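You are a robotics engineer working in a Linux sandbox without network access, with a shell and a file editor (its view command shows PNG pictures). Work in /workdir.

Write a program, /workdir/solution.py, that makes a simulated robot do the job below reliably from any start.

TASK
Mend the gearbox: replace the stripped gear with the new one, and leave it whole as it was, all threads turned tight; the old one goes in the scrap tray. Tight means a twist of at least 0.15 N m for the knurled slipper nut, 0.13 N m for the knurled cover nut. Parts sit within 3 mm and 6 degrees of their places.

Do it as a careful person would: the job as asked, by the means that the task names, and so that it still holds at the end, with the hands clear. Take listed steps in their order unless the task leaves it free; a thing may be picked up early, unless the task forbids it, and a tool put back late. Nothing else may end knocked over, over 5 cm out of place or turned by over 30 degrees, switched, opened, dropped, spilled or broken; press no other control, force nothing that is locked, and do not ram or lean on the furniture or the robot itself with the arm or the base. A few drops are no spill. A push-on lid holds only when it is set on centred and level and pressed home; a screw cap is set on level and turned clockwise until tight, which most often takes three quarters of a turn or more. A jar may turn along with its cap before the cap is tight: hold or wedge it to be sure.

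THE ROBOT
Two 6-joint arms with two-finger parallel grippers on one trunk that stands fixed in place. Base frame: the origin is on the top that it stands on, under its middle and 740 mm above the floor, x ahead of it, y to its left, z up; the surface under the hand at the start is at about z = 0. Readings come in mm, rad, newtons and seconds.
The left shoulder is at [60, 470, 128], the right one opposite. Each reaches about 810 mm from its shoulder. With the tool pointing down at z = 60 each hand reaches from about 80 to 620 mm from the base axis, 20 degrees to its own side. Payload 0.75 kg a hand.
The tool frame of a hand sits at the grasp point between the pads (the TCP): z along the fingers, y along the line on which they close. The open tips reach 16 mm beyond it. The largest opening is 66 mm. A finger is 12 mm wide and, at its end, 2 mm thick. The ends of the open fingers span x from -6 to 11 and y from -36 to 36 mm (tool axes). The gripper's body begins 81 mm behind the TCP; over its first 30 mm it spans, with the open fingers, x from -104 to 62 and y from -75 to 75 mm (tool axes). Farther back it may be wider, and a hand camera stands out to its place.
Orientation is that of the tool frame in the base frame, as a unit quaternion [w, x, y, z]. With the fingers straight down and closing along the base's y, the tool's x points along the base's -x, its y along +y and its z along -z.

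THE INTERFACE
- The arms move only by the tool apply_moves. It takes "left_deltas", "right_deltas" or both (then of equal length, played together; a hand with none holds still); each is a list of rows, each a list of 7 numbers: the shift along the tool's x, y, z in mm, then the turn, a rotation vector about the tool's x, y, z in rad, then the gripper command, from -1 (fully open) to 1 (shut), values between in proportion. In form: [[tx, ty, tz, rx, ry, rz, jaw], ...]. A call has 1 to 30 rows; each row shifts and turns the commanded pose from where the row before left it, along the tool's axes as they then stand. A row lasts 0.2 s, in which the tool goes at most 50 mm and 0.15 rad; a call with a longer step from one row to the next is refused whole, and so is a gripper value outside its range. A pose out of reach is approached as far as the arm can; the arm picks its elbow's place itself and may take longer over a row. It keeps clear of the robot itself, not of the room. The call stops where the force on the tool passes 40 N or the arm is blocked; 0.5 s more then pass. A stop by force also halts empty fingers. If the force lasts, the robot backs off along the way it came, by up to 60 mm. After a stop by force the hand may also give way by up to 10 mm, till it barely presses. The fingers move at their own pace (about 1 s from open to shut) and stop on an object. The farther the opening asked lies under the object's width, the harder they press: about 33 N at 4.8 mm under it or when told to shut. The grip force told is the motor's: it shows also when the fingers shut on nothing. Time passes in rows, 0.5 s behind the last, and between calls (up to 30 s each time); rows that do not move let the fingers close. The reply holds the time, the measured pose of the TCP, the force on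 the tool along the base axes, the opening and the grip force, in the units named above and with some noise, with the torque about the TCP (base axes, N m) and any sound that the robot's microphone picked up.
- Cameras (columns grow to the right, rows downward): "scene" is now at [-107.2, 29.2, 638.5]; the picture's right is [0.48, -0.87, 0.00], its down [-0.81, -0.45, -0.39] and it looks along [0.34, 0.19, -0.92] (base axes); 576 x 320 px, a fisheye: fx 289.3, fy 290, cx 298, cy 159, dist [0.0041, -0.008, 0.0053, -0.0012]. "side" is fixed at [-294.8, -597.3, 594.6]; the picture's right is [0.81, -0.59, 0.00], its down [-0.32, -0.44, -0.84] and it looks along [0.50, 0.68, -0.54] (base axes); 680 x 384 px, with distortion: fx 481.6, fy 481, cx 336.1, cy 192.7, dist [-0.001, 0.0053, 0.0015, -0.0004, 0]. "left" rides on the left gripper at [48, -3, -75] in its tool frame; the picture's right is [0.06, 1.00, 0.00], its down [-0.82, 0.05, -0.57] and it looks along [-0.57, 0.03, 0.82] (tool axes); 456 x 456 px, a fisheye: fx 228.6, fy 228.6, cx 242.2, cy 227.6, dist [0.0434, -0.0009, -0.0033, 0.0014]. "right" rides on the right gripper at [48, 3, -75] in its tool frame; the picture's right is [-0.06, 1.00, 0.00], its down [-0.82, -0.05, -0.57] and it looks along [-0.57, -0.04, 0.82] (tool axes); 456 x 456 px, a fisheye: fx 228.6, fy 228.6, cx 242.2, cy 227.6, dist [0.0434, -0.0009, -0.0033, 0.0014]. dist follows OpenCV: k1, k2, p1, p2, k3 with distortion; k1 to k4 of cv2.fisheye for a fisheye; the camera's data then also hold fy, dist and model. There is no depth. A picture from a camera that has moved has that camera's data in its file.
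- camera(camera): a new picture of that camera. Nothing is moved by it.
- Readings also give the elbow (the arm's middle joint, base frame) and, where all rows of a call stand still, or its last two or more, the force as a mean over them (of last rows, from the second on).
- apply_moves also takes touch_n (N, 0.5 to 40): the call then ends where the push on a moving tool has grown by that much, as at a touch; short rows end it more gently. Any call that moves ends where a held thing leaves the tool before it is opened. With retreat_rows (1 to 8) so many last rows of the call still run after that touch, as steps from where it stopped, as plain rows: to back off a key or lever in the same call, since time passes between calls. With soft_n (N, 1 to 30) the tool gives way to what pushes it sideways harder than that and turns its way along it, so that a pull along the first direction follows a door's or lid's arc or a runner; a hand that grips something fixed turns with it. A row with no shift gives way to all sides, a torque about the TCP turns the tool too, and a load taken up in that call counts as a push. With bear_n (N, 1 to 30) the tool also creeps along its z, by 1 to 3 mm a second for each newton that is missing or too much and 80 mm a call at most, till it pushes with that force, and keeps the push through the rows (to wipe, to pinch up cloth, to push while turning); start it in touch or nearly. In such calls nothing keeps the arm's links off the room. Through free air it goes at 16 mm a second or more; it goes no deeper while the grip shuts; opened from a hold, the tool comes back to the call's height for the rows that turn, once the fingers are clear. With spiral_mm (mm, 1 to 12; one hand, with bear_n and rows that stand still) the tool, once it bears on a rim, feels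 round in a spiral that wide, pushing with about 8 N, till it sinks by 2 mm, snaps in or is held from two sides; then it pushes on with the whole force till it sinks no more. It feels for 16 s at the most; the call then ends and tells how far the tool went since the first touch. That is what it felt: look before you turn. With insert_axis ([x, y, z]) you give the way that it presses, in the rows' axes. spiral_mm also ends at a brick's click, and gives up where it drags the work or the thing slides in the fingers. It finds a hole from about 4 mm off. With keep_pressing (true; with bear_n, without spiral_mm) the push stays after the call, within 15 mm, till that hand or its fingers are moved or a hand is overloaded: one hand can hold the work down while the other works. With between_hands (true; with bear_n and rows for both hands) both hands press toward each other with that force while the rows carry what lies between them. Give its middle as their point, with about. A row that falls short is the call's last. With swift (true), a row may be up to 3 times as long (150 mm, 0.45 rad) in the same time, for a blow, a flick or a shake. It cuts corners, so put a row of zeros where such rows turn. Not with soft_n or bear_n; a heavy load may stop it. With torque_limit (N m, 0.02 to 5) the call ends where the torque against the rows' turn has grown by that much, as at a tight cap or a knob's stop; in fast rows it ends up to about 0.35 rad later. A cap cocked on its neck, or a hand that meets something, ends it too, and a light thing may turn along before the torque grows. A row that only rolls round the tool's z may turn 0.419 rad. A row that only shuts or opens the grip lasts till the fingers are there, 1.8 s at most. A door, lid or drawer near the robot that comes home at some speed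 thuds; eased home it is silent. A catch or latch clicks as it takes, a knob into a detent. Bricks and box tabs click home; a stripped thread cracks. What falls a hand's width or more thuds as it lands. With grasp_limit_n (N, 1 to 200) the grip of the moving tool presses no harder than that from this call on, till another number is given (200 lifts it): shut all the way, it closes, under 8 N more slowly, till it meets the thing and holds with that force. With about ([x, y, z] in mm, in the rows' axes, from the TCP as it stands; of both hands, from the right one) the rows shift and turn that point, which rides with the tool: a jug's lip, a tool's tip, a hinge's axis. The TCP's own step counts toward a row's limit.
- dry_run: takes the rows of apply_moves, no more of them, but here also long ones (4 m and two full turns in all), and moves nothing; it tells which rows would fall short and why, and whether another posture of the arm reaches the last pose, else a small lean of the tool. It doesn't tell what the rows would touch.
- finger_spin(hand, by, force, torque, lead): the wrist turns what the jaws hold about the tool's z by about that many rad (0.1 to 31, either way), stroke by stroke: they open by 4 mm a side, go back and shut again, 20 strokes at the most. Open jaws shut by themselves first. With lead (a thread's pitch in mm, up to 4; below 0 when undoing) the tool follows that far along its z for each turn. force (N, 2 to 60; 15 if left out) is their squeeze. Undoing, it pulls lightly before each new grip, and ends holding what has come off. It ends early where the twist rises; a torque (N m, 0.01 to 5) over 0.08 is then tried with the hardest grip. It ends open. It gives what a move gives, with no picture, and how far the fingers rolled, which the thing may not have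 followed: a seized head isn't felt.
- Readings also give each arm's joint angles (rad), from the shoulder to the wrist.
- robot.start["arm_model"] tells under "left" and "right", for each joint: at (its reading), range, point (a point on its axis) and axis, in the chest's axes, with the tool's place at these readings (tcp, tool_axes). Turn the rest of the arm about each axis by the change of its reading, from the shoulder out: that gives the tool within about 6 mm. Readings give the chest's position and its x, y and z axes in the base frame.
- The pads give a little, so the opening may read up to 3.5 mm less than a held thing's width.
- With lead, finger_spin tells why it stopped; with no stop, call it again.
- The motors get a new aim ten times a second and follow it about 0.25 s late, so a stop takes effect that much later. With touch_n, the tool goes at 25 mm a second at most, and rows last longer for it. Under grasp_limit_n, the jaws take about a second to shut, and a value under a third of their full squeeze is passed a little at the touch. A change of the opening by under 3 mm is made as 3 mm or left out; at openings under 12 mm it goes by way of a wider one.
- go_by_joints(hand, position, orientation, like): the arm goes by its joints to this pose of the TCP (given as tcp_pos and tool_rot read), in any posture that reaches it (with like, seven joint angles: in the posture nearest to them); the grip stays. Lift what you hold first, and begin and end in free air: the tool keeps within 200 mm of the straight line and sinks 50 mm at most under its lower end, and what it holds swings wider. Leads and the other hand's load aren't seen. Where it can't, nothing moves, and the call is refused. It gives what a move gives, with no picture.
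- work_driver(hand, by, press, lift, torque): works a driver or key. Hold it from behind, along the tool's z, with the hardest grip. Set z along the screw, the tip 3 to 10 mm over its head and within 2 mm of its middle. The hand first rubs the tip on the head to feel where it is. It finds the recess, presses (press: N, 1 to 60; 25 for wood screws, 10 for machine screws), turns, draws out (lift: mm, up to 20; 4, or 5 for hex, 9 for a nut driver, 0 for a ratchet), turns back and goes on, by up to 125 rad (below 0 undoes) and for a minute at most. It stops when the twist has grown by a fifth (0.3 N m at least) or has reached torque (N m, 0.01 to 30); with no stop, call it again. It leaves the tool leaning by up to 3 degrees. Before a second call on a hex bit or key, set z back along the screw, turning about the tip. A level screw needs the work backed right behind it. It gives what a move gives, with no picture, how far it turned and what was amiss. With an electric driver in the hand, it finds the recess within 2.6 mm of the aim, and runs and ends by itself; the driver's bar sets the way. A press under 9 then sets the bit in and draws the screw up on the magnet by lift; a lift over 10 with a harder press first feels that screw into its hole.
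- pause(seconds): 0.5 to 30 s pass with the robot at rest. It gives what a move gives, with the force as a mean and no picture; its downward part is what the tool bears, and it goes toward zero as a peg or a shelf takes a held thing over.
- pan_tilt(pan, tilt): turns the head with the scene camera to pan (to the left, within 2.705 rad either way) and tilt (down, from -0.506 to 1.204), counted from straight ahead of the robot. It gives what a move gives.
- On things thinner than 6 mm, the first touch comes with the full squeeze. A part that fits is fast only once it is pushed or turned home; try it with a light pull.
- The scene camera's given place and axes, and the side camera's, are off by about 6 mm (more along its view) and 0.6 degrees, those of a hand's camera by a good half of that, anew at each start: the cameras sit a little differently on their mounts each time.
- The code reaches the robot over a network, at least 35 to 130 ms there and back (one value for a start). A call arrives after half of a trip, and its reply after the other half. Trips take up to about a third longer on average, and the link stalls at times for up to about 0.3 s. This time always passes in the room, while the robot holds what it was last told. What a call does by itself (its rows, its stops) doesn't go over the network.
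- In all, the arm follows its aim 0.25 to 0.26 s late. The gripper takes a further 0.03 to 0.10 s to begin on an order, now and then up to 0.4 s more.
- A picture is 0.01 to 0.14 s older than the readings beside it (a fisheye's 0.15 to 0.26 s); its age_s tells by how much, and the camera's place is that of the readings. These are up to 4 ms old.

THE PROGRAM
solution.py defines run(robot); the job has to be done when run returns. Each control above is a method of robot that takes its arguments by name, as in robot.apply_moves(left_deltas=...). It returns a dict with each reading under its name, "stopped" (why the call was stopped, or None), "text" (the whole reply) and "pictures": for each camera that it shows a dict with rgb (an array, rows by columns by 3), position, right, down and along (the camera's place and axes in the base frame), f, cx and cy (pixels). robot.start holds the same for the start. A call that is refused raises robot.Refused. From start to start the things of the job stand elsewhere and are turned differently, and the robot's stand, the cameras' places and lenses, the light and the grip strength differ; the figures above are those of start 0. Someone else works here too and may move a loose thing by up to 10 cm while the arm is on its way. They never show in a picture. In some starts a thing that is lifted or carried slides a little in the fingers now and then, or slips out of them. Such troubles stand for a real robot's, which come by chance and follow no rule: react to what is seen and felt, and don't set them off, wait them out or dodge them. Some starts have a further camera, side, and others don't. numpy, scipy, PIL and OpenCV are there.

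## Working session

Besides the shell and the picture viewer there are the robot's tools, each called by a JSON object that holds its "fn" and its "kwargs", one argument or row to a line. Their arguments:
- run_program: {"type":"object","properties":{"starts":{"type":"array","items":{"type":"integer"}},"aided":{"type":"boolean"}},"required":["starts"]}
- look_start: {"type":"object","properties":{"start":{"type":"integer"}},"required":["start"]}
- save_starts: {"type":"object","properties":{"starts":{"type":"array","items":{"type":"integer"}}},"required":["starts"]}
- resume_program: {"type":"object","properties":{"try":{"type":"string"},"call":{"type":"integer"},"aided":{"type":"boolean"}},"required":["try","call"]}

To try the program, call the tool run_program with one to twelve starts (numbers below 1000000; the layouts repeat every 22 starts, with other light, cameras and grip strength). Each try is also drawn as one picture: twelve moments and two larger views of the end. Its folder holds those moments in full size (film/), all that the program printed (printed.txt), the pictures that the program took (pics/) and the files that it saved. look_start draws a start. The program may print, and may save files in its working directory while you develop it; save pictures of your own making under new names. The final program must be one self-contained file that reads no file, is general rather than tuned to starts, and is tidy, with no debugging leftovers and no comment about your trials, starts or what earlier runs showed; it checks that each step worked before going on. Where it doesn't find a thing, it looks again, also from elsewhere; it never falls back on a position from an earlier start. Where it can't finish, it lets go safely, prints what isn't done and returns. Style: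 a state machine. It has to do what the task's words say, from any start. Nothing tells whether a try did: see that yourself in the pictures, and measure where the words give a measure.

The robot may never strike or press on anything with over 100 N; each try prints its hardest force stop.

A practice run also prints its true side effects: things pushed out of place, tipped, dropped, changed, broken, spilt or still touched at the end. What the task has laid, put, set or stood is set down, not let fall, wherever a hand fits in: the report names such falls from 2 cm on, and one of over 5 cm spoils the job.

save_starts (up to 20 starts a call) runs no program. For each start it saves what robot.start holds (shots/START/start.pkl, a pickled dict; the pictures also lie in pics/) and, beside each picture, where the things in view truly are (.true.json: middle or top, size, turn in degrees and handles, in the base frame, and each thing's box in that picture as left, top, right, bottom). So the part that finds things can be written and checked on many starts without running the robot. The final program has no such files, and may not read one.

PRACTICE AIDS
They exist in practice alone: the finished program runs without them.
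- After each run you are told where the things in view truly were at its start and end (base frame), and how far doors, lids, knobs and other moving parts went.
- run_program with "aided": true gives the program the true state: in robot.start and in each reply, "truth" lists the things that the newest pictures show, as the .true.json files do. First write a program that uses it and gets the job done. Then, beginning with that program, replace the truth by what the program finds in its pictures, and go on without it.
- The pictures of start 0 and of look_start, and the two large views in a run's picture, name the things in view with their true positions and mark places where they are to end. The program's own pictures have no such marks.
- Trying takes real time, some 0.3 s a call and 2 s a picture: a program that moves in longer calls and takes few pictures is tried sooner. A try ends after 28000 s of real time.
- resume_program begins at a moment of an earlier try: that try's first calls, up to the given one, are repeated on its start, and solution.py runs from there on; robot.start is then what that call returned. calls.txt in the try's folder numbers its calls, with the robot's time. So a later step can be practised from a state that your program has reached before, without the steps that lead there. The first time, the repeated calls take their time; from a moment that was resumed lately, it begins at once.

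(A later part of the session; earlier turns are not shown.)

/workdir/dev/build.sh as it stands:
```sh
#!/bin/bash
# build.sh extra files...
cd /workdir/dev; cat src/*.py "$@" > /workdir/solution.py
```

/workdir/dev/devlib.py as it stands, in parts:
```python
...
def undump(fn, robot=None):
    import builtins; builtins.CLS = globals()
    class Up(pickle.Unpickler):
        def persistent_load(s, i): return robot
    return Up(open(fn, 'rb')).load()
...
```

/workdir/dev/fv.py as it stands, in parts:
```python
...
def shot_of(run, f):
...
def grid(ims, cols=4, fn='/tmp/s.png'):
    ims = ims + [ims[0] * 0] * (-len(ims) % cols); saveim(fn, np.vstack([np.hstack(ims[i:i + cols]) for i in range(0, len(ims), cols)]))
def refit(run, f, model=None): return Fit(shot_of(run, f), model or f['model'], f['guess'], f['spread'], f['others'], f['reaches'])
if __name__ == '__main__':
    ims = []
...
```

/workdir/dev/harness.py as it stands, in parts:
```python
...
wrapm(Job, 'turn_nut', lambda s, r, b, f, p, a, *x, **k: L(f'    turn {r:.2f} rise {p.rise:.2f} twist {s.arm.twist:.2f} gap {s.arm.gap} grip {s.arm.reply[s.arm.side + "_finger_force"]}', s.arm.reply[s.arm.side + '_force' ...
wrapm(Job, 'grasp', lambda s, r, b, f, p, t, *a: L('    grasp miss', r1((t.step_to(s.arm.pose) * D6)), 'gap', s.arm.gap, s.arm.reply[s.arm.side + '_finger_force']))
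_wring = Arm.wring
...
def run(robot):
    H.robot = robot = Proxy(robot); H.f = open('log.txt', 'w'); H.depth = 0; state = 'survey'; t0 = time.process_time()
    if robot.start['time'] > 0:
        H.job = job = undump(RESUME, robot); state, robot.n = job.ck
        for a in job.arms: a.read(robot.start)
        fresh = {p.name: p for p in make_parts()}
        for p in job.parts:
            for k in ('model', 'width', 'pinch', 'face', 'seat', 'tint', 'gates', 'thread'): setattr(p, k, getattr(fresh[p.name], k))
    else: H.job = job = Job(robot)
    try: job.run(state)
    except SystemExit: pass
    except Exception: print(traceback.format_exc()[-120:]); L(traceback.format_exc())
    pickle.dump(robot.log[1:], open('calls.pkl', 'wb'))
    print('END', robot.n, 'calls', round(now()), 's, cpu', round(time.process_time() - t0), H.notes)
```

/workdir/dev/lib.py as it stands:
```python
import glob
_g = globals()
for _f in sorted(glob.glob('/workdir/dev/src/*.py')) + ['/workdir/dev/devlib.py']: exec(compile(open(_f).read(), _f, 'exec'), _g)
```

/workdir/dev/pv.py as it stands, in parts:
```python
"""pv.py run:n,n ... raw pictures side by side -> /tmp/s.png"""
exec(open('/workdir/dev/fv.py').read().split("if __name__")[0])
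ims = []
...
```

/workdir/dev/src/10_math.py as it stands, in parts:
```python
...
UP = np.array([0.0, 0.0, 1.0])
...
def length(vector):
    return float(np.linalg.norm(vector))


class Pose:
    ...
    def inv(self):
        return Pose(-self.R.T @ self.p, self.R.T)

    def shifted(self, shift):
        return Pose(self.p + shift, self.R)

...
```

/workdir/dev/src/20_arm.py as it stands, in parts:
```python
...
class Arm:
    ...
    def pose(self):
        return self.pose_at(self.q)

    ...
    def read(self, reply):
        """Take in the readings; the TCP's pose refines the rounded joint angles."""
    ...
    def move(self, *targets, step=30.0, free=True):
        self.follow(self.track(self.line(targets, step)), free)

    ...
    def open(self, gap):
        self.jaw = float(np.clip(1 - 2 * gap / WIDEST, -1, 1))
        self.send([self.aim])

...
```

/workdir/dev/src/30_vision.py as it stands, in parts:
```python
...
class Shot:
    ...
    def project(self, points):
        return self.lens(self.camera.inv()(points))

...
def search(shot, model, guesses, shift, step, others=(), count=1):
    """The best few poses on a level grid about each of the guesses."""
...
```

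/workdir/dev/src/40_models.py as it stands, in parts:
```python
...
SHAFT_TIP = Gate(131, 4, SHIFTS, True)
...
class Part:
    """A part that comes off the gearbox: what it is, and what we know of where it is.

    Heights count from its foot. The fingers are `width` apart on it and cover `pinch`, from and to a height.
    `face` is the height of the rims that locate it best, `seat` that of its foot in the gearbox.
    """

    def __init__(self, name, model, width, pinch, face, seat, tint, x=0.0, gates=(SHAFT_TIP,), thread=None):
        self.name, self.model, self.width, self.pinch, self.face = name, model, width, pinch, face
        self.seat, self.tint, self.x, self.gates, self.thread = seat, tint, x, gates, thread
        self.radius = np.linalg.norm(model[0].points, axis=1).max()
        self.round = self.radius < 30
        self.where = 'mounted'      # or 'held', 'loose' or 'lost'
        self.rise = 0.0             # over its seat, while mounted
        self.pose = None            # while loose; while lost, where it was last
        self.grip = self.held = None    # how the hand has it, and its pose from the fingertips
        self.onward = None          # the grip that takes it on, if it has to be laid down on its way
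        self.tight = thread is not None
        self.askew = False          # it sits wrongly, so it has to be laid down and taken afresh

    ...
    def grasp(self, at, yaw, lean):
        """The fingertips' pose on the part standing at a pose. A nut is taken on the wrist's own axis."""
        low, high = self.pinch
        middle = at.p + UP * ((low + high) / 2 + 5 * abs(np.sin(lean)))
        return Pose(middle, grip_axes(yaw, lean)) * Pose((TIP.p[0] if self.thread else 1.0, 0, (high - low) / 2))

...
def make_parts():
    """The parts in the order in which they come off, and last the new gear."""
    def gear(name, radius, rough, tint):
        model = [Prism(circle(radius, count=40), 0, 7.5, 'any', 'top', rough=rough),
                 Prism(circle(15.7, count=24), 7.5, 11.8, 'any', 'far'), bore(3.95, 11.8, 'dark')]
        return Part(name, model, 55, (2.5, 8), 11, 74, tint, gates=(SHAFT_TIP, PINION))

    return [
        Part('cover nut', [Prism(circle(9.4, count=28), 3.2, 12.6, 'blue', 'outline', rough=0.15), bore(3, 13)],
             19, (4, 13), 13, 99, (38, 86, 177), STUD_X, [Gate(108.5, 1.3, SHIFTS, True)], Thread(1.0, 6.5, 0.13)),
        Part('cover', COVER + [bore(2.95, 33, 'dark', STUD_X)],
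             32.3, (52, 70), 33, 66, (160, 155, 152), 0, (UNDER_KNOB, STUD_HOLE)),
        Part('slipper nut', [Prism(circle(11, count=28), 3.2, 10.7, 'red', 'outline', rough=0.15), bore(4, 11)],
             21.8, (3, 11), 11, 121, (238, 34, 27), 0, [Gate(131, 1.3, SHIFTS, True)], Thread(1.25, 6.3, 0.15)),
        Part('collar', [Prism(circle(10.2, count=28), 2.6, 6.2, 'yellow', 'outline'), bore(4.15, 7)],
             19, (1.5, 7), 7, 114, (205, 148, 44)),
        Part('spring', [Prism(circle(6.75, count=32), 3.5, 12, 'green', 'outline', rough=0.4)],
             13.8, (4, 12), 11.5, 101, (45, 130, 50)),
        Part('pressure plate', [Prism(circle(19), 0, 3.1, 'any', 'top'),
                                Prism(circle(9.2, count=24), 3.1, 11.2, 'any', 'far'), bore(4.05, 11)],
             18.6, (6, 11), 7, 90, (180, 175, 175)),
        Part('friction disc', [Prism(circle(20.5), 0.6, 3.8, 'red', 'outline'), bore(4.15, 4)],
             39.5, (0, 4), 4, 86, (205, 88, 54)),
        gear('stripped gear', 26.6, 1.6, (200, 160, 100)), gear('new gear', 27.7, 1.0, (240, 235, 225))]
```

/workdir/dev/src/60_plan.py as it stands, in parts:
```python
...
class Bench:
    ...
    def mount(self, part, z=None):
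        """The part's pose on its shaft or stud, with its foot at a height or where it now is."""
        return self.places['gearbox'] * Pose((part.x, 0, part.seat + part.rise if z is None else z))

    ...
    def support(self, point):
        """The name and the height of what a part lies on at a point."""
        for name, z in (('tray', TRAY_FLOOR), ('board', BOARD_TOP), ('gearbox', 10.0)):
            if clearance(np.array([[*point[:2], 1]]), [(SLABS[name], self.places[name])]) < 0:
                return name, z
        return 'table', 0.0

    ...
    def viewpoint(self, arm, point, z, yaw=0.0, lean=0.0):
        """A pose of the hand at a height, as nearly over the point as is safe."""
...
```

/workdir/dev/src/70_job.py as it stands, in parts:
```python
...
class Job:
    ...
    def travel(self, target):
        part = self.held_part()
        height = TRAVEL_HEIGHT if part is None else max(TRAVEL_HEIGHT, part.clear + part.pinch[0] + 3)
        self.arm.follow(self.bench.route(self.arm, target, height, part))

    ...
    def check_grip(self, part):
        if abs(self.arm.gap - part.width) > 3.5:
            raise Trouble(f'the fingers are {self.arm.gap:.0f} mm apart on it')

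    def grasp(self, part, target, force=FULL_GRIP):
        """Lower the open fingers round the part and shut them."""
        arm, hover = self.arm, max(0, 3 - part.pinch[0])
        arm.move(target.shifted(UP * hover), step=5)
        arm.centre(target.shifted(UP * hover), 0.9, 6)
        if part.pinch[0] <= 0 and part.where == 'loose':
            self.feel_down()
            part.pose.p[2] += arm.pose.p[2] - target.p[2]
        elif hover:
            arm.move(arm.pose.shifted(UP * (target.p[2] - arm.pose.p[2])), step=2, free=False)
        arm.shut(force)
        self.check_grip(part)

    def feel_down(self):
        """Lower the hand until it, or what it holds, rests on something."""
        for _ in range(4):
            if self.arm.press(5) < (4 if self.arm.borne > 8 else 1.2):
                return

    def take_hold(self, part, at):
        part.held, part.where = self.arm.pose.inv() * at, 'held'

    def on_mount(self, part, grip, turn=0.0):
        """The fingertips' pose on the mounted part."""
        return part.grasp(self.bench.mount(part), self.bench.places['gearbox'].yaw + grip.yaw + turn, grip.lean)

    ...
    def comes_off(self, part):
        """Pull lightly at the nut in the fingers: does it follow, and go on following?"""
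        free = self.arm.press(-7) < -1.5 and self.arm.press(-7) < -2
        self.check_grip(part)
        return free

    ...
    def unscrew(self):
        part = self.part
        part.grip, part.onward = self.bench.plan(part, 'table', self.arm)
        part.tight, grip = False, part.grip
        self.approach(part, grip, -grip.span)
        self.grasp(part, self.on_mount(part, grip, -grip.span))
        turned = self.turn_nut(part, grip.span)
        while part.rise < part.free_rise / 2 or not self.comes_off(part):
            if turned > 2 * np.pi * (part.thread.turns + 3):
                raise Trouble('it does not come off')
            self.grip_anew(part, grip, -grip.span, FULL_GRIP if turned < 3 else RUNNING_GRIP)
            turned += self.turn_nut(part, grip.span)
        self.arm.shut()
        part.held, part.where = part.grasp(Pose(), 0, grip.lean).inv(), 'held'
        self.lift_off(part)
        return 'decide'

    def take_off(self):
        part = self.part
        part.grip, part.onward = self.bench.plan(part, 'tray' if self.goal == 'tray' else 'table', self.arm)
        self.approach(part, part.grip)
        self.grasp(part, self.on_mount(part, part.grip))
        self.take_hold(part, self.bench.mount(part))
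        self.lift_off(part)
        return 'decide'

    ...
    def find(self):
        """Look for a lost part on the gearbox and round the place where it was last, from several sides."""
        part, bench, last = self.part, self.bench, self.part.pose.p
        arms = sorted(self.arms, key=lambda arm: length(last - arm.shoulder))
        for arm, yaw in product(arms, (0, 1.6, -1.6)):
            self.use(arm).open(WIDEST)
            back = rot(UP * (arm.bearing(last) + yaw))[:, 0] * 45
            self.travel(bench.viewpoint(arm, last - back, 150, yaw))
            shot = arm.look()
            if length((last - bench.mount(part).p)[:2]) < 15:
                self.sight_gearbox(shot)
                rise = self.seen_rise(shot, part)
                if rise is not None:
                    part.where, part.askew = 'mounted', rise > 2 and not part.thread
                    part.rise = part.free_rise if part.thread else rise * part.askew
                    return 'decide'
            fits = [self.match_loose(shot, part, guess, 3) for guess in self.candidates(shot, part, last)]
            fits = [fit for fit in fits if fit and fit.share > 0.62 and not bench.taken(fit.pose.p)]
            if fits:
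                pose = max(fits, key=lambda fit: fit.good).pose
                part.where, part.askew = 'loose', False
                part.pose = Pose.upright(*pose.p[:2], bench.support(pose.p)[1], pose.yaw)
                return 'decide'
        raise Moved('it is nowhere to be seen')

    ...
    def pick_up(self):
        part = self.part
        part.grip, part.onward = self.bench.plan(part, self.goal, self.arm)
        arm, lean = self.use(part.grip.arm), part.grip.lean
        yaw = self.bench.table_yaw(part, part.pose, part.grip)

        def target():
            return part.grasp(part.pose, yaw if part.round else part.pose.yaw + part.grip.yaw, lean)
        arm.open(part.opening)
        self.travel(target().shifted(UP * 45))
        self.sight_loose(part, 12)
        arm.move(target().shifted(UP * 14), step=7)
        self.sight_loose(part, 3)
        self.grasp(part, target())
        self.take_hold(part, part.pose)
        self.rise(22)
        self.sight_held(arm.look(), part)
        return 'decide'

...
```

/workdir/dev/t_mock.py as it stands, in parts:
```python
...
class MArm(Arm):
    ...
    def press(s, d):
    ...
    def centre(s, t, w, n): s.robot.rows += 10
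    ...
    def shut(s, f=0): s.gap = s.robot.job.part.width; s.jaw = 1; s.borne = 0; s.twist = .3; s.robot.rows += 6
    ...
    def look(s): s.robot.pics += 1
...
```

```bash
cd /workdir; python3 - <<'E'
import glob,re
for f in sorted(glob.glob('runs/03[68]*/log.txt')):
    out=[];cur=None
    for l in open(f):
        m=re.search(r'== (\w+) (.*) t=',l)
        if m:
            if cur: out.append(cur)
            cur=None
            if m[1]=='unscrew': cur=[m[2][:3]]; tot=0
        elif cur is not None:
            m=re.search(r' turn ([\d.]+) rise',l)
            if m: tot+=float(m[1])/6.283
            m=re.search(r'press -7.0 -> (-?[\d.]+)',l)
            if m: cur.append(f'{tot:.1f}:{-float(m[1]):.1f}')
    print(f[5:16], ' | '.join(' '.join(c[:1]+c[1:][-4:]) for c in out))
E
```

```text
036_start26 cov 5.1:0.1 5.5:0.1 5.8:0.2 6.2:4.8 | sli 4.3:-0.0 5.2:-0.0 6.0:0.0 6.9:3.3
036_start27 cov 4.3:0.2 5.2:-0.1 6.0:0.1 6.9:6.4 | sli 4.3:0.1 5.2:-0.0 6.0:-0.0 6.9:5.2
036_start32 cov 4.3:0.2 5.2:0.2 6.0:0.0 6.9:5.3 | sli 4.3:-0.0 5.2:0.1 6.0:0.1 6.9:5.4
036_start33 cov 4.3:0.0 5.2:0.1 6.0:-0.0 6.9:4.0 | sli 3.2:-0.1 3.5:0.3 3.9:0.1 4.2:2.3 | sli 0.4:0.0 0.7:0.0 1.1:2.7
036_start34 cov 4.3:-0.0 5.2:0.2 6.0:0.0 6.9:7.9
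036_start36 cov 4.3:0.0 5.2:0.2 6.0:0.1 6.9:4.9 | sli 4.3:0.1 5.2:0.1 6.0:0.1 6.9:5.4
036_start40 cov 4.3:-0.0 5.2:-0.1 6.0:0.0 6.9:6.5 | sli 5.4:0.0 5.7:0.1 6.0:0.2 6.4:7.5
036_start41 cov 5.4:-0.0 5.7:0.0 6.0:0.1 6.3:5.5 | sli 4.3:-0.0 5.2:-0.0 6.0:0.1 6.9:6.0
036_start43 cov 4.3:0.8 5.2:0.1 6.0:0.0 6.9:6.4 | sli 4.3:0.1 5.2:0.1 6.0:0.1 6.9:6.6
036_start45 cov 4.3:0.0 5.2:0.0 6.0:-0.0 6.9:6.0 | sli 4.3:0.1 5.2:-0.1 6.0:-0.0 6.9:3.8
036_start47 cov 4.6:0.1 5.2:0.1 5.7:0.1 6.3:7.3 | sli 4.3:0.2 5.2:0.0 6.0:0.0 6.9:6.7
036_start59 cov 5.1:0.2 5.5:0.1 5.9:0.1 6.2:5.8 | sli 4.3:-0.0 5.2:0.0 6.0:0.1 6.9:7.2
038_start48 cov 5.7:0.1 6.0:0.0 6.3:7.4 6.3:5.7 | sli 5.2:-0.0 6.0:0.1 6.9:5.4 6.9:6.5
038_start49 cov 5.3:0.6 5.7:0.0 6.2:2.8 6.2:5.7 | sli 5.2:0.0 6.0:0.1 6.9:4.9 6.9:4.7
038_start54 cov 5.2:0.0 6.0:0.0 6.9:4.7 6.9:5.0 | sli 5.2:0.1 6.0:-0.0 6.9:5.0 6.9:6.0
038_start56 cov 5.2:-0.1 6.0:0.2 6.9:4.7 6.9:4.7 | sli 5.2:0.1 6.0:0.0 6.9:6.3 6.9:5.8
038_start58 cov 5.2:0.0 6.0:-0.0 6.9:5.6 6.9:5.3 | sli | sli | sli | sli
038_start65 cov 3.4:0.1 4.3:2.4 4.3:2.2 | cov 0.9:-0.1 1.7:-0.0 2.6:3.8 2.6:6.1 | sli | sli | sli | sli
038_start67 cov 5.2:-0.1 6.0:0.0 6.9:7.4 6.9:3.6 | sli 5.2:0.2 6.0:0.1 6.9:5.4 6.9:6.0
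038_start69 cov 5.2:0.3 5.7:0.1 6.3:8.8 6.3:6.4 | sli 5.2:0.1 6.0:0.1 6.9:4.9 6.9:3.7
038_start76 cov 5.2:0.1 6.0:0.2 6.9:4.4 6.9:5.4 | sli 5.2:0.0 6.0:-0.0 6.9:4.7 6.9:6.6
038_start78 cov 5.2:-0.1 6.0:0.2 6.9:4.3 6.9:5.4 | sli 5.2:-0.0 6.0:0.1 6.9:5.1 6.9:6.1
038_start87 cov 5.2:-0.0 6.0:-0.1 6.9:8.3 6.9:5.7 | sli 5.2:0.0 6.0:0.0 6.9:7.2 6.9:6.4
038_start89 cov 5.2:0.1 6.0:-0.1 6.9:5.8 6.9:6.9 | sli 5.2:0.1 6.0:-0.0 6.9:8.6 6.9:7.0
```

```bash
cd /workdir/dev; cat > dv.py <<'E'
"""dv.py run:part[:k] ... crops round the dropped part"""
exec(open('/workdir/dev/fv.py').read().split("if __name__")[0])
def drop(run, name): return next(d for d in undump(f'/workdir/runs/{run}/drops.pkl') if d['part'].startswith(name))
def around(shot, p, r, out=220, label=''):
    c = shot.project(np.array([p], float))[0]; r = r * 228 / length(shot.camera.p - p); sc = out / (2 * r)
    im = cv2.warpAffine(shot.rgb, np.array([[sc, 0, (r - c[0]) * sc], [0, sc, (r - c[1]) * sc]]), (out, out), flags=cv2.INTER_CUBIC)
    cv2.putText(im, label, (3, 12), 0, .42, (255, 255, 0), 1, cv2.LINE_AA); return im
if __name__ == '__main__':
    ims = []
    for a in sys.argv[1:]:
        run, name, *k = a.split(':'); run = '038_start' + run; d = drop(run, name.replace('_', ' '))
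        s = d['shots'][int(k[0]) if k else -1]
        ims.append(around(shot_of(run, s), np.array(d['truth']['centre'], float), 22 + 14 * (name[0] in 'pf'), label=f"{a} t{d['truth']['tilt']}"))
    grid(ims, 6)
E
python3 dv.py 54:slipper 76:slipper 78:slipper 87:slipper 56:slipper 48:cover_nut 48:collar 78:collar 87:collar 54:collar 89:collar 69:collar 49:spring 78:spring 69:spring 49:pressure 56:pressure 78:pressure 87:pressure 89:pressure 56:friction 78:friction 49:friction 54:pressure
```

```text
(no output)
```

View /tmp/s.png

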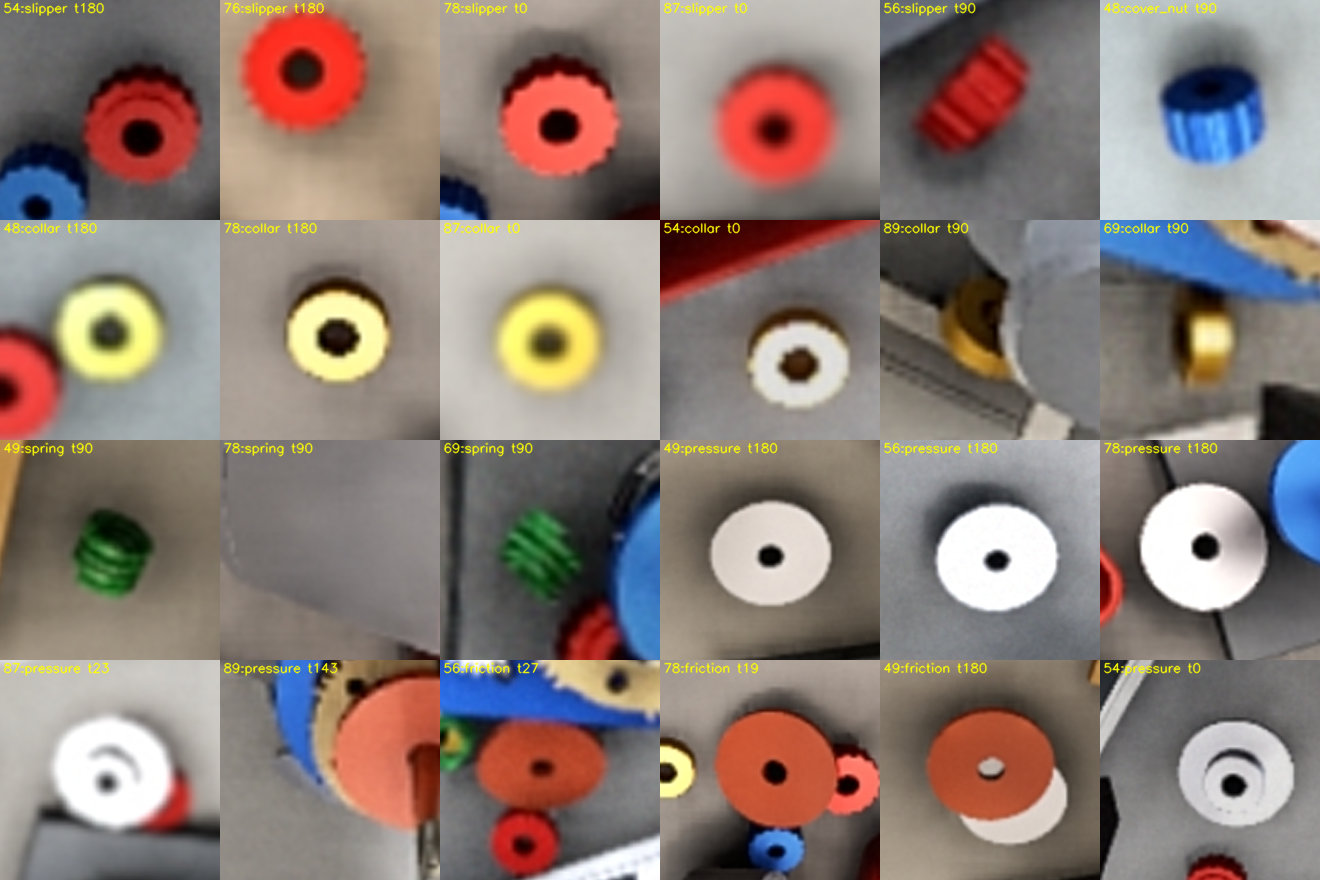

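```bash
cd /workdir/dev; cp -r src src_038; python3 - <<'E'
import re
def sub(fn, a, b):
    s = open(fn).read(); assert s.count(a) == 1, (fn, a, s.count(a)); open(fn, 'w').write(s.replace(a, b))
J, M, P = 'src/70_job.py', 'src/40_models.py', 'src/60_plan.py'
sub(J, '''        """Lower the open fingers round the part and shut them."""
        arm, hover = self.arm, max(0, 3 - part.pinch[0])
        arm.move(target.shifted(UP * hover), step=5)
        arm.centre(target.shifted(UP * hover), 0.9, 6)
        if part.pinch[0] <= 0 and part.where == 'loose':
            self.feel_down()
            part.pose.p[2] += arm.pose.p[2] - target.p[2]
        elif hover:
            arm.move(arm.pose.shifted(UP * (target.p[2] - arm.pose.p[2])), step=2, free=False)
        arm.shut(force)
        self.check_grip(part)
''', '''        """Lower the open fingers round the part and shut them; round a flat one they go down till they touch.

        Gives how much higher than expected the part was felt.
        """
        arm, felt = self.arm, 0.0
        by_feel = part.pinch[0] <= part.ledge and (part.ledge or part.where == 'loose')
        if by_feel:
            target = target.shifted(UP * (part.ledge - part.pinch[0] + 3))
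        arm.move(target, step=5)
        arm.centre(target, 0.9, 6)
        if by_feel:
            self.feel_down()
            felt = arm.pose.p[2] - target.p[2] + 3
        arm.shut(force)
        self.check_grip(part)
        return felt
''')
sub(J, '''    def take_hold(self, part, at):
        part.held, part.where = self.arm.pose.inv() * at, 'held'
''', '''    def take_hold(self, part, at, target):
        """Grasp the part that stands at a pose, and note how it sits in the fingers."""
        felt = self.grasp(part, target)
        part.held, part.where = self.arm.pose.inv() * at.shifted(UP * felt), 'held'
''')
sub(J, '''        self.grasp(part, self.on_mount(part, part.grip))
        self.take_hold(part, self.bench.mount(part))
''', '''        self.take_hold(part, self.bench.mount(part), self.on_mount(part, part.grip))
''')
sub(J, '''        self.grasp(part, target())
        self.take_hold(part, part.pose)
''', '''        self.take_hold(part, part.pose, target())
''')
sub(J, "self.arm.press(-7) < -1.5 and self.arm.press(-7) < -2\n", "self.arm.press(-7) < -1.5 and self.arm.press(-7) < -2.8\n")
sub(J, "while part.rise < part.free_rise / 2 or not", "while part.rise < part.free_rise or not")
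sub(J, '''            self.travel(bench.viewpoint(arm, last - back, 150, yaw))
            shot = arm.look()
            if length((last - bench.mount(part).p)[:2]) < 15:
''', '''            try:
                self.travel(bench.viewpoint(arm, last - back, 150, yaw))
            except Trouble:
                continue
            shot = arm.look()
            if length((last - bench.mount(part).p)[:2]) < 40:
''')
sub(M, '''    `face` is the height of the rims that locate it best, `seat` that of its foot in the gearbox.
''', '''    `face` is the height of the rims that locate it best, `seat` that of its foot in the gearbox, and `ledge`
    that of a flange under the open fingers.
''')
sub(M, '''x=0.0, gates=(SHAFT_TIP,), thread=None):
''', '''x=0.0, gates=(SHAFT_TIP,), thread=None,
                 ledge=0.0):
''')
sub(M, '''self.thread = seat, tint, x, gates, thread
''', '''self.thread, self.ledge = seat, tint, x, gates, thread, ledge
''')
sub(M, "55, (2.5, 8), 11, 74", "55, (2, 8), 11, 74")
sub(M, "19, (1.5, 7), 7, 114", "19, (-0.5, 7), 7, 114")
sub(M, "13.8, (4, 12), 11.5", "13.8, (2.5, 12), 11.5")
sub(M, "18.6, (6, 11), 7, 90, (180, 175, 175)),", "18.6, (3.1, 11), 7, 90, (180, 175, 175), ledge=3.1),")
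sub(M, "39.5, (0, 4), 4, 86", "39.5, (-1.5, 4), 4, 86")
sub(P, "('gearbox', 10.0)", "('gearbox', 12.0)")
E
grep -n "pinch" src/*.py | cut -c1-170; cat t_mock.py | head -70
```

```text
src/40_models.py:57:    Heights count from its foot. The fingers are `width` apart on it and cover `pinch`, from and to a height.
src/40_models.py:62:    def __init__(self, name, model, width, pinch, face, seat, tint, x=0.0, gates=(SHAFT_TIP,), thread=None,
src/40_models.py:64:        self.name, self.model, self.width, self.pinch, self.face = name, model, width, pinch, face
src/40_models.py:91:        low, high = self.pinch
src/70_job.py:56:        height = TRAVEL_HEIGHT if part is None else max(TRAVEL_HEIGHT, part.clear + part.pinch[0] + 3)
src/70_job.py:154:        by_feel = part.pinch[0] <= part.ledge and (part.ledge or part.where == 'loose')
src/70_job.py:156:            target = target.shifted(UP * (part.ledge - part.pinch[0] + 3))
src/70_job.py:473:        self.rise(part.pinch[1] + 10)
exec(open('lib.py').read())
import json, sys, traceback
class R:
    class Refused(Exception): pass
class MArm(Arm):
    def follow(s, path, free=True, **o):
        q0 = s.q; s.q = np.array(path[-1]); s.robot.rows += len(path) + 6; J = s.robot.job; p = J.part
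        for q in path:
            c = clearance(s.pose_at(q)(hand_points(s.gap)), [(LEAFLET, s.robot.places['leaflet']), (MAST, Pose())]); s.robot.near = min(s.robot.near, c)
        if o.get('torque_limit') and p.rise < 1: return False
        return True
    def press(s, d):
        J = s.robot.job; p = J.part; z = s.pose.p[2]
        if d > 0:
            if p.where != 'held': return 0
            floor = p.seat + p.rise if length((s.pose.p - J.bench.mount(p).p)[:2]) < 20 else J.bench.support(s.pose.p)[1]
            d = min(d, J.foot(p) - floor)
        elif p.rise < p.free_rise - .01: d = 0
        s.borne = 0
        s.q = s.track([s.pose.shifted(-UP * d)])[0]; s.robot.rows += 8; return d
    def centre(s, t, w, n): s.robot.rows += 10
    def open(s, g): s.gap = g; s.jaw = -1; s.robot.rows += 6
    def shut(s, f=0): s.gap = s.robot.job.part.width; s.jaw = 1; s.borne = 0; s.twist = .3; s.robot.rows += 6
    def wring(s, a, c): yield from [.3] * 16
    def look(s): s.robot.pics += 1
Arm = MArm
class MS:
    def __init__(s, a, p, m): s.places = p
    def add(s, a, sh): return True
    def refine(s): return 0
Survey = MS; fit_fingers = lambda a, b: b
class MJob(Job):
    def overview(s): return dict(s.robot.places)
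    def sight_gearbox(s, sh, p=None): pass
    def sight_tray(s, sh): pass
    def sight_loose(s, p, sh): s.arm.look()
    def sight_held(s, sh, p): pass
    def seen_rise(s, sh, p): return 0
    def find(s): s.part.where, s.part.pose = 'loose', s.robot.new; return 'decide'
    def take_hold(s, p, at): Job.take_hold(s, p, at); s.robot.out += f' {p.grip.arm.side[0]}{p.grip.lean / DEG:.0f}/{p.grip.yaw / DEG:.0f}' + (f'[{p.grip.span:.1f}]' if p.thread else '')
    def set_down(s):
        r = Job.set_down(s); s.robot.out += f'({s.part.pose.p[0]:.0f},{s.part.pose.p[1]:.0f})'; return r
    def finish(s): s.travel(s.arm.rest)
for i in (map(int, sys.argv[1:]) if sys.argv[1:] else range(22)):
    T = {t['name']: t for f in glob.glob(f'/workdir/shots/{i}/pics/*.true.json') for t in json.load(open(f))['things'] if 'centre' in t}
    r = R(); r.start = pickle.load(open(f'/workdir/shots/{i}/start.pkl', 'rb')); r.rows = r.pics = 0; r.near = 999; r.out = ''
    r.places = dict(gearbox=tpose(T['gearbox case'], 3), board=tpose(T['ribbed board']), tray=tpose(T['scrap tray']), leaflet=tpose(T['leaflet'])); r.new = Pose([*T['new gear']['centre'][:2], 6])
    t0 = time.time(); r.job = J = MJob(r); J.run()
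    print(i, r.out, f'| {r.rows * .2:.0f}s {r.pics}pics near {r.near:.0f} cpu {time.time() - t0:.0f}', flush=True)
```

```bash
cd /workdir/dev; export OMP_NUM_THREADS=1; (python3 t_mock.py 0 2 6 7 8 > /tmp/m1.txt 2>&1 &  python3 t_mock.py 9 13 16 20 > /tmp/m2.txt 2>&1; wait); cut -c1-60,300- /tmp/m1.txt /tmp/m2.txt; grep -o "|.*" /tmp/m1.txt /tmp/m2.txt; sed -i "s/'width', 'pinch', 'face',/'width', 'pinch', 'ledge', 'face',/" harness.py; sed -i "s/lambda s, r, b, f, p, t, \*a: L('    grasp miss',/lambda s, r, b, f, p, t, *a: L('    grasp felt', round(r, 1), 'miss',/" harness.py; ./build.sh devlib.py harness.py; python3 -c "import ast;ast.parse(open('/workdir/solution.py').read())"
```

```text
Traceback (most recent call last):
  File "/workdir/dev/t_mock.py", line 48, in <module>
    t0 = time.time(); r.job = J = MJob(r); J.run()
                                           ~~~~~^^
  File "/workdir/dev/src/70_job.py", line 33, in run
    state = getattr(self, state)()
  File "/workdir/dev/src/70_job.py", line 357, in take_off
    self.take_hold(part, self.bench.mount(part), self.on_mou
    ~~~~~~~~~~~~~~^^^^^^^^^^^^^^^^^^^^^^^^^^^^^^^^^^^^^^^^^^
TypeError: MJob.take_hold() takes 3 positional arguments but
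Traceback (most recent call last):
  File "/workdir/dev/t_mock.py", line 48, in <module>
    t0 = time.time(); r.job = J = MJob(r); J.run()
                                           ~~~~~^^
  File "/workdir/dev/src/70_job.py", line 33, in run
    state = getattr(self, state)()
  File "/workdir/dev/src/70_job.py", line 357, in take_off
    self.take_hold(part, self.bench.mount(part), self.on_mou
    ~~~~~~~~~~~~~~^^^^^^^^^^^^^^^^^^^^^^^^^^^^^^^^^^^^^^^^^^
TypeError: MJob.take_hold() takes 3 positional arguments but
```

```bash
cd /workdir/dev; export OMP_NUM_THREADS=1; sed -i 's/def take_hold(s, p, at): Job.take_hold(s, p, at);/def take_hold(s, p, at, t): Job.take_hold(s, p, at, t);/; s/if p.where != .held.: return 0/if p.where != "held": d = min(d, z - p.ledge - (p.pose if p.where == "loose" else J.bench.mount(p)).p[2]); s.q = s.track([s.pose.shifted(-UP * d)])[0]; return d/' t_mock.py; (python3 t_mock.py 0 2 6 7 8 > /tmp/m1.txt 2>&1 &  python3 t_mock.py 9 13 16 20 > /tmp/m2.txt 2>&1; wait); cut -c1-100 /tmp/m1.txt /tmp/m2.txt; grep -o "|.*" /tmp/m1.txt /tmp/m2.txt
```

```text
0 (194,-112) l3/90(236,266)(208,154) l-3/-30(236,336) l-3/-30(292,294) l-3/-30(292,350) l-3/-30(348,
2 (236,-84) r3/90(362,-182)(152,126) l-3/-30(222,126) l-3/-30(180,154) l-3/-30(264,-28) l-3/-30(264,
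6 (278,154) l3/90(362,364)(222,-28) l0/0(278,-0) l0/0(278,210) l0/0(278,56) l0/0(292,266) r-9/-120(1
7 (390,70) r-6/-75(348,-196)(418,-182) r-6/0(460,-168) r-6/0(502,-140) r-6/0(488,-210) r-6/-15(488,-
8 (236,-112) r9/90(278,-168)(264,-238) r6/90(306,-238) r6/90(236,-70) r6/90(236,-308) l-6/-45(194,14
9 (194,-70) r12/90(222,-196)(180,140) l-9/-45(222,126) l-9/-45(138,154) l-9/-45(236,0) l-9/-45(278,1
13 (362,-154) r-12/-90(516,-210)(334,-112) r-3/-45(320,-70) r-6/-45(390,-182) r-6/-45(320,-182) r-3/
16 (194,-84) l3/90(250,126)(278,14) l3/60(278,196) l3/60(278,238) l3/60(292,294) l3/60(292,364) r9/4
20 (208,-126) l6/90(236,98)(250,168) l6/45(236,224) l6/45(292,14) l6/45(236,280) l6/45(264,336) r6/3
/tmp/m1.txt:| 1460s 179pics near 10 cpu 9
/tmp/m1.txt:| 1553s 188pics near 20 cpu 6
/tmp/m1.txt:| 1579s 189pics near 18 cpu 18
/tmp/m1.txt:| 1601s 187pics near 41 cpu 7
/tmp/m1.txt:| 1915s 218pics near 15 cpu 8
/tmp/m2.txt:| 2249s 246pics near 17 cpu 6
/tmp/m2.txt:| 1759s 214pics near 16 cpu 7
/tmp/m2.txt:| 1300s 159pics near 20 cpu 6
/tmp/m2.txt:| 1332s 159pics near 15 cpu 6
```

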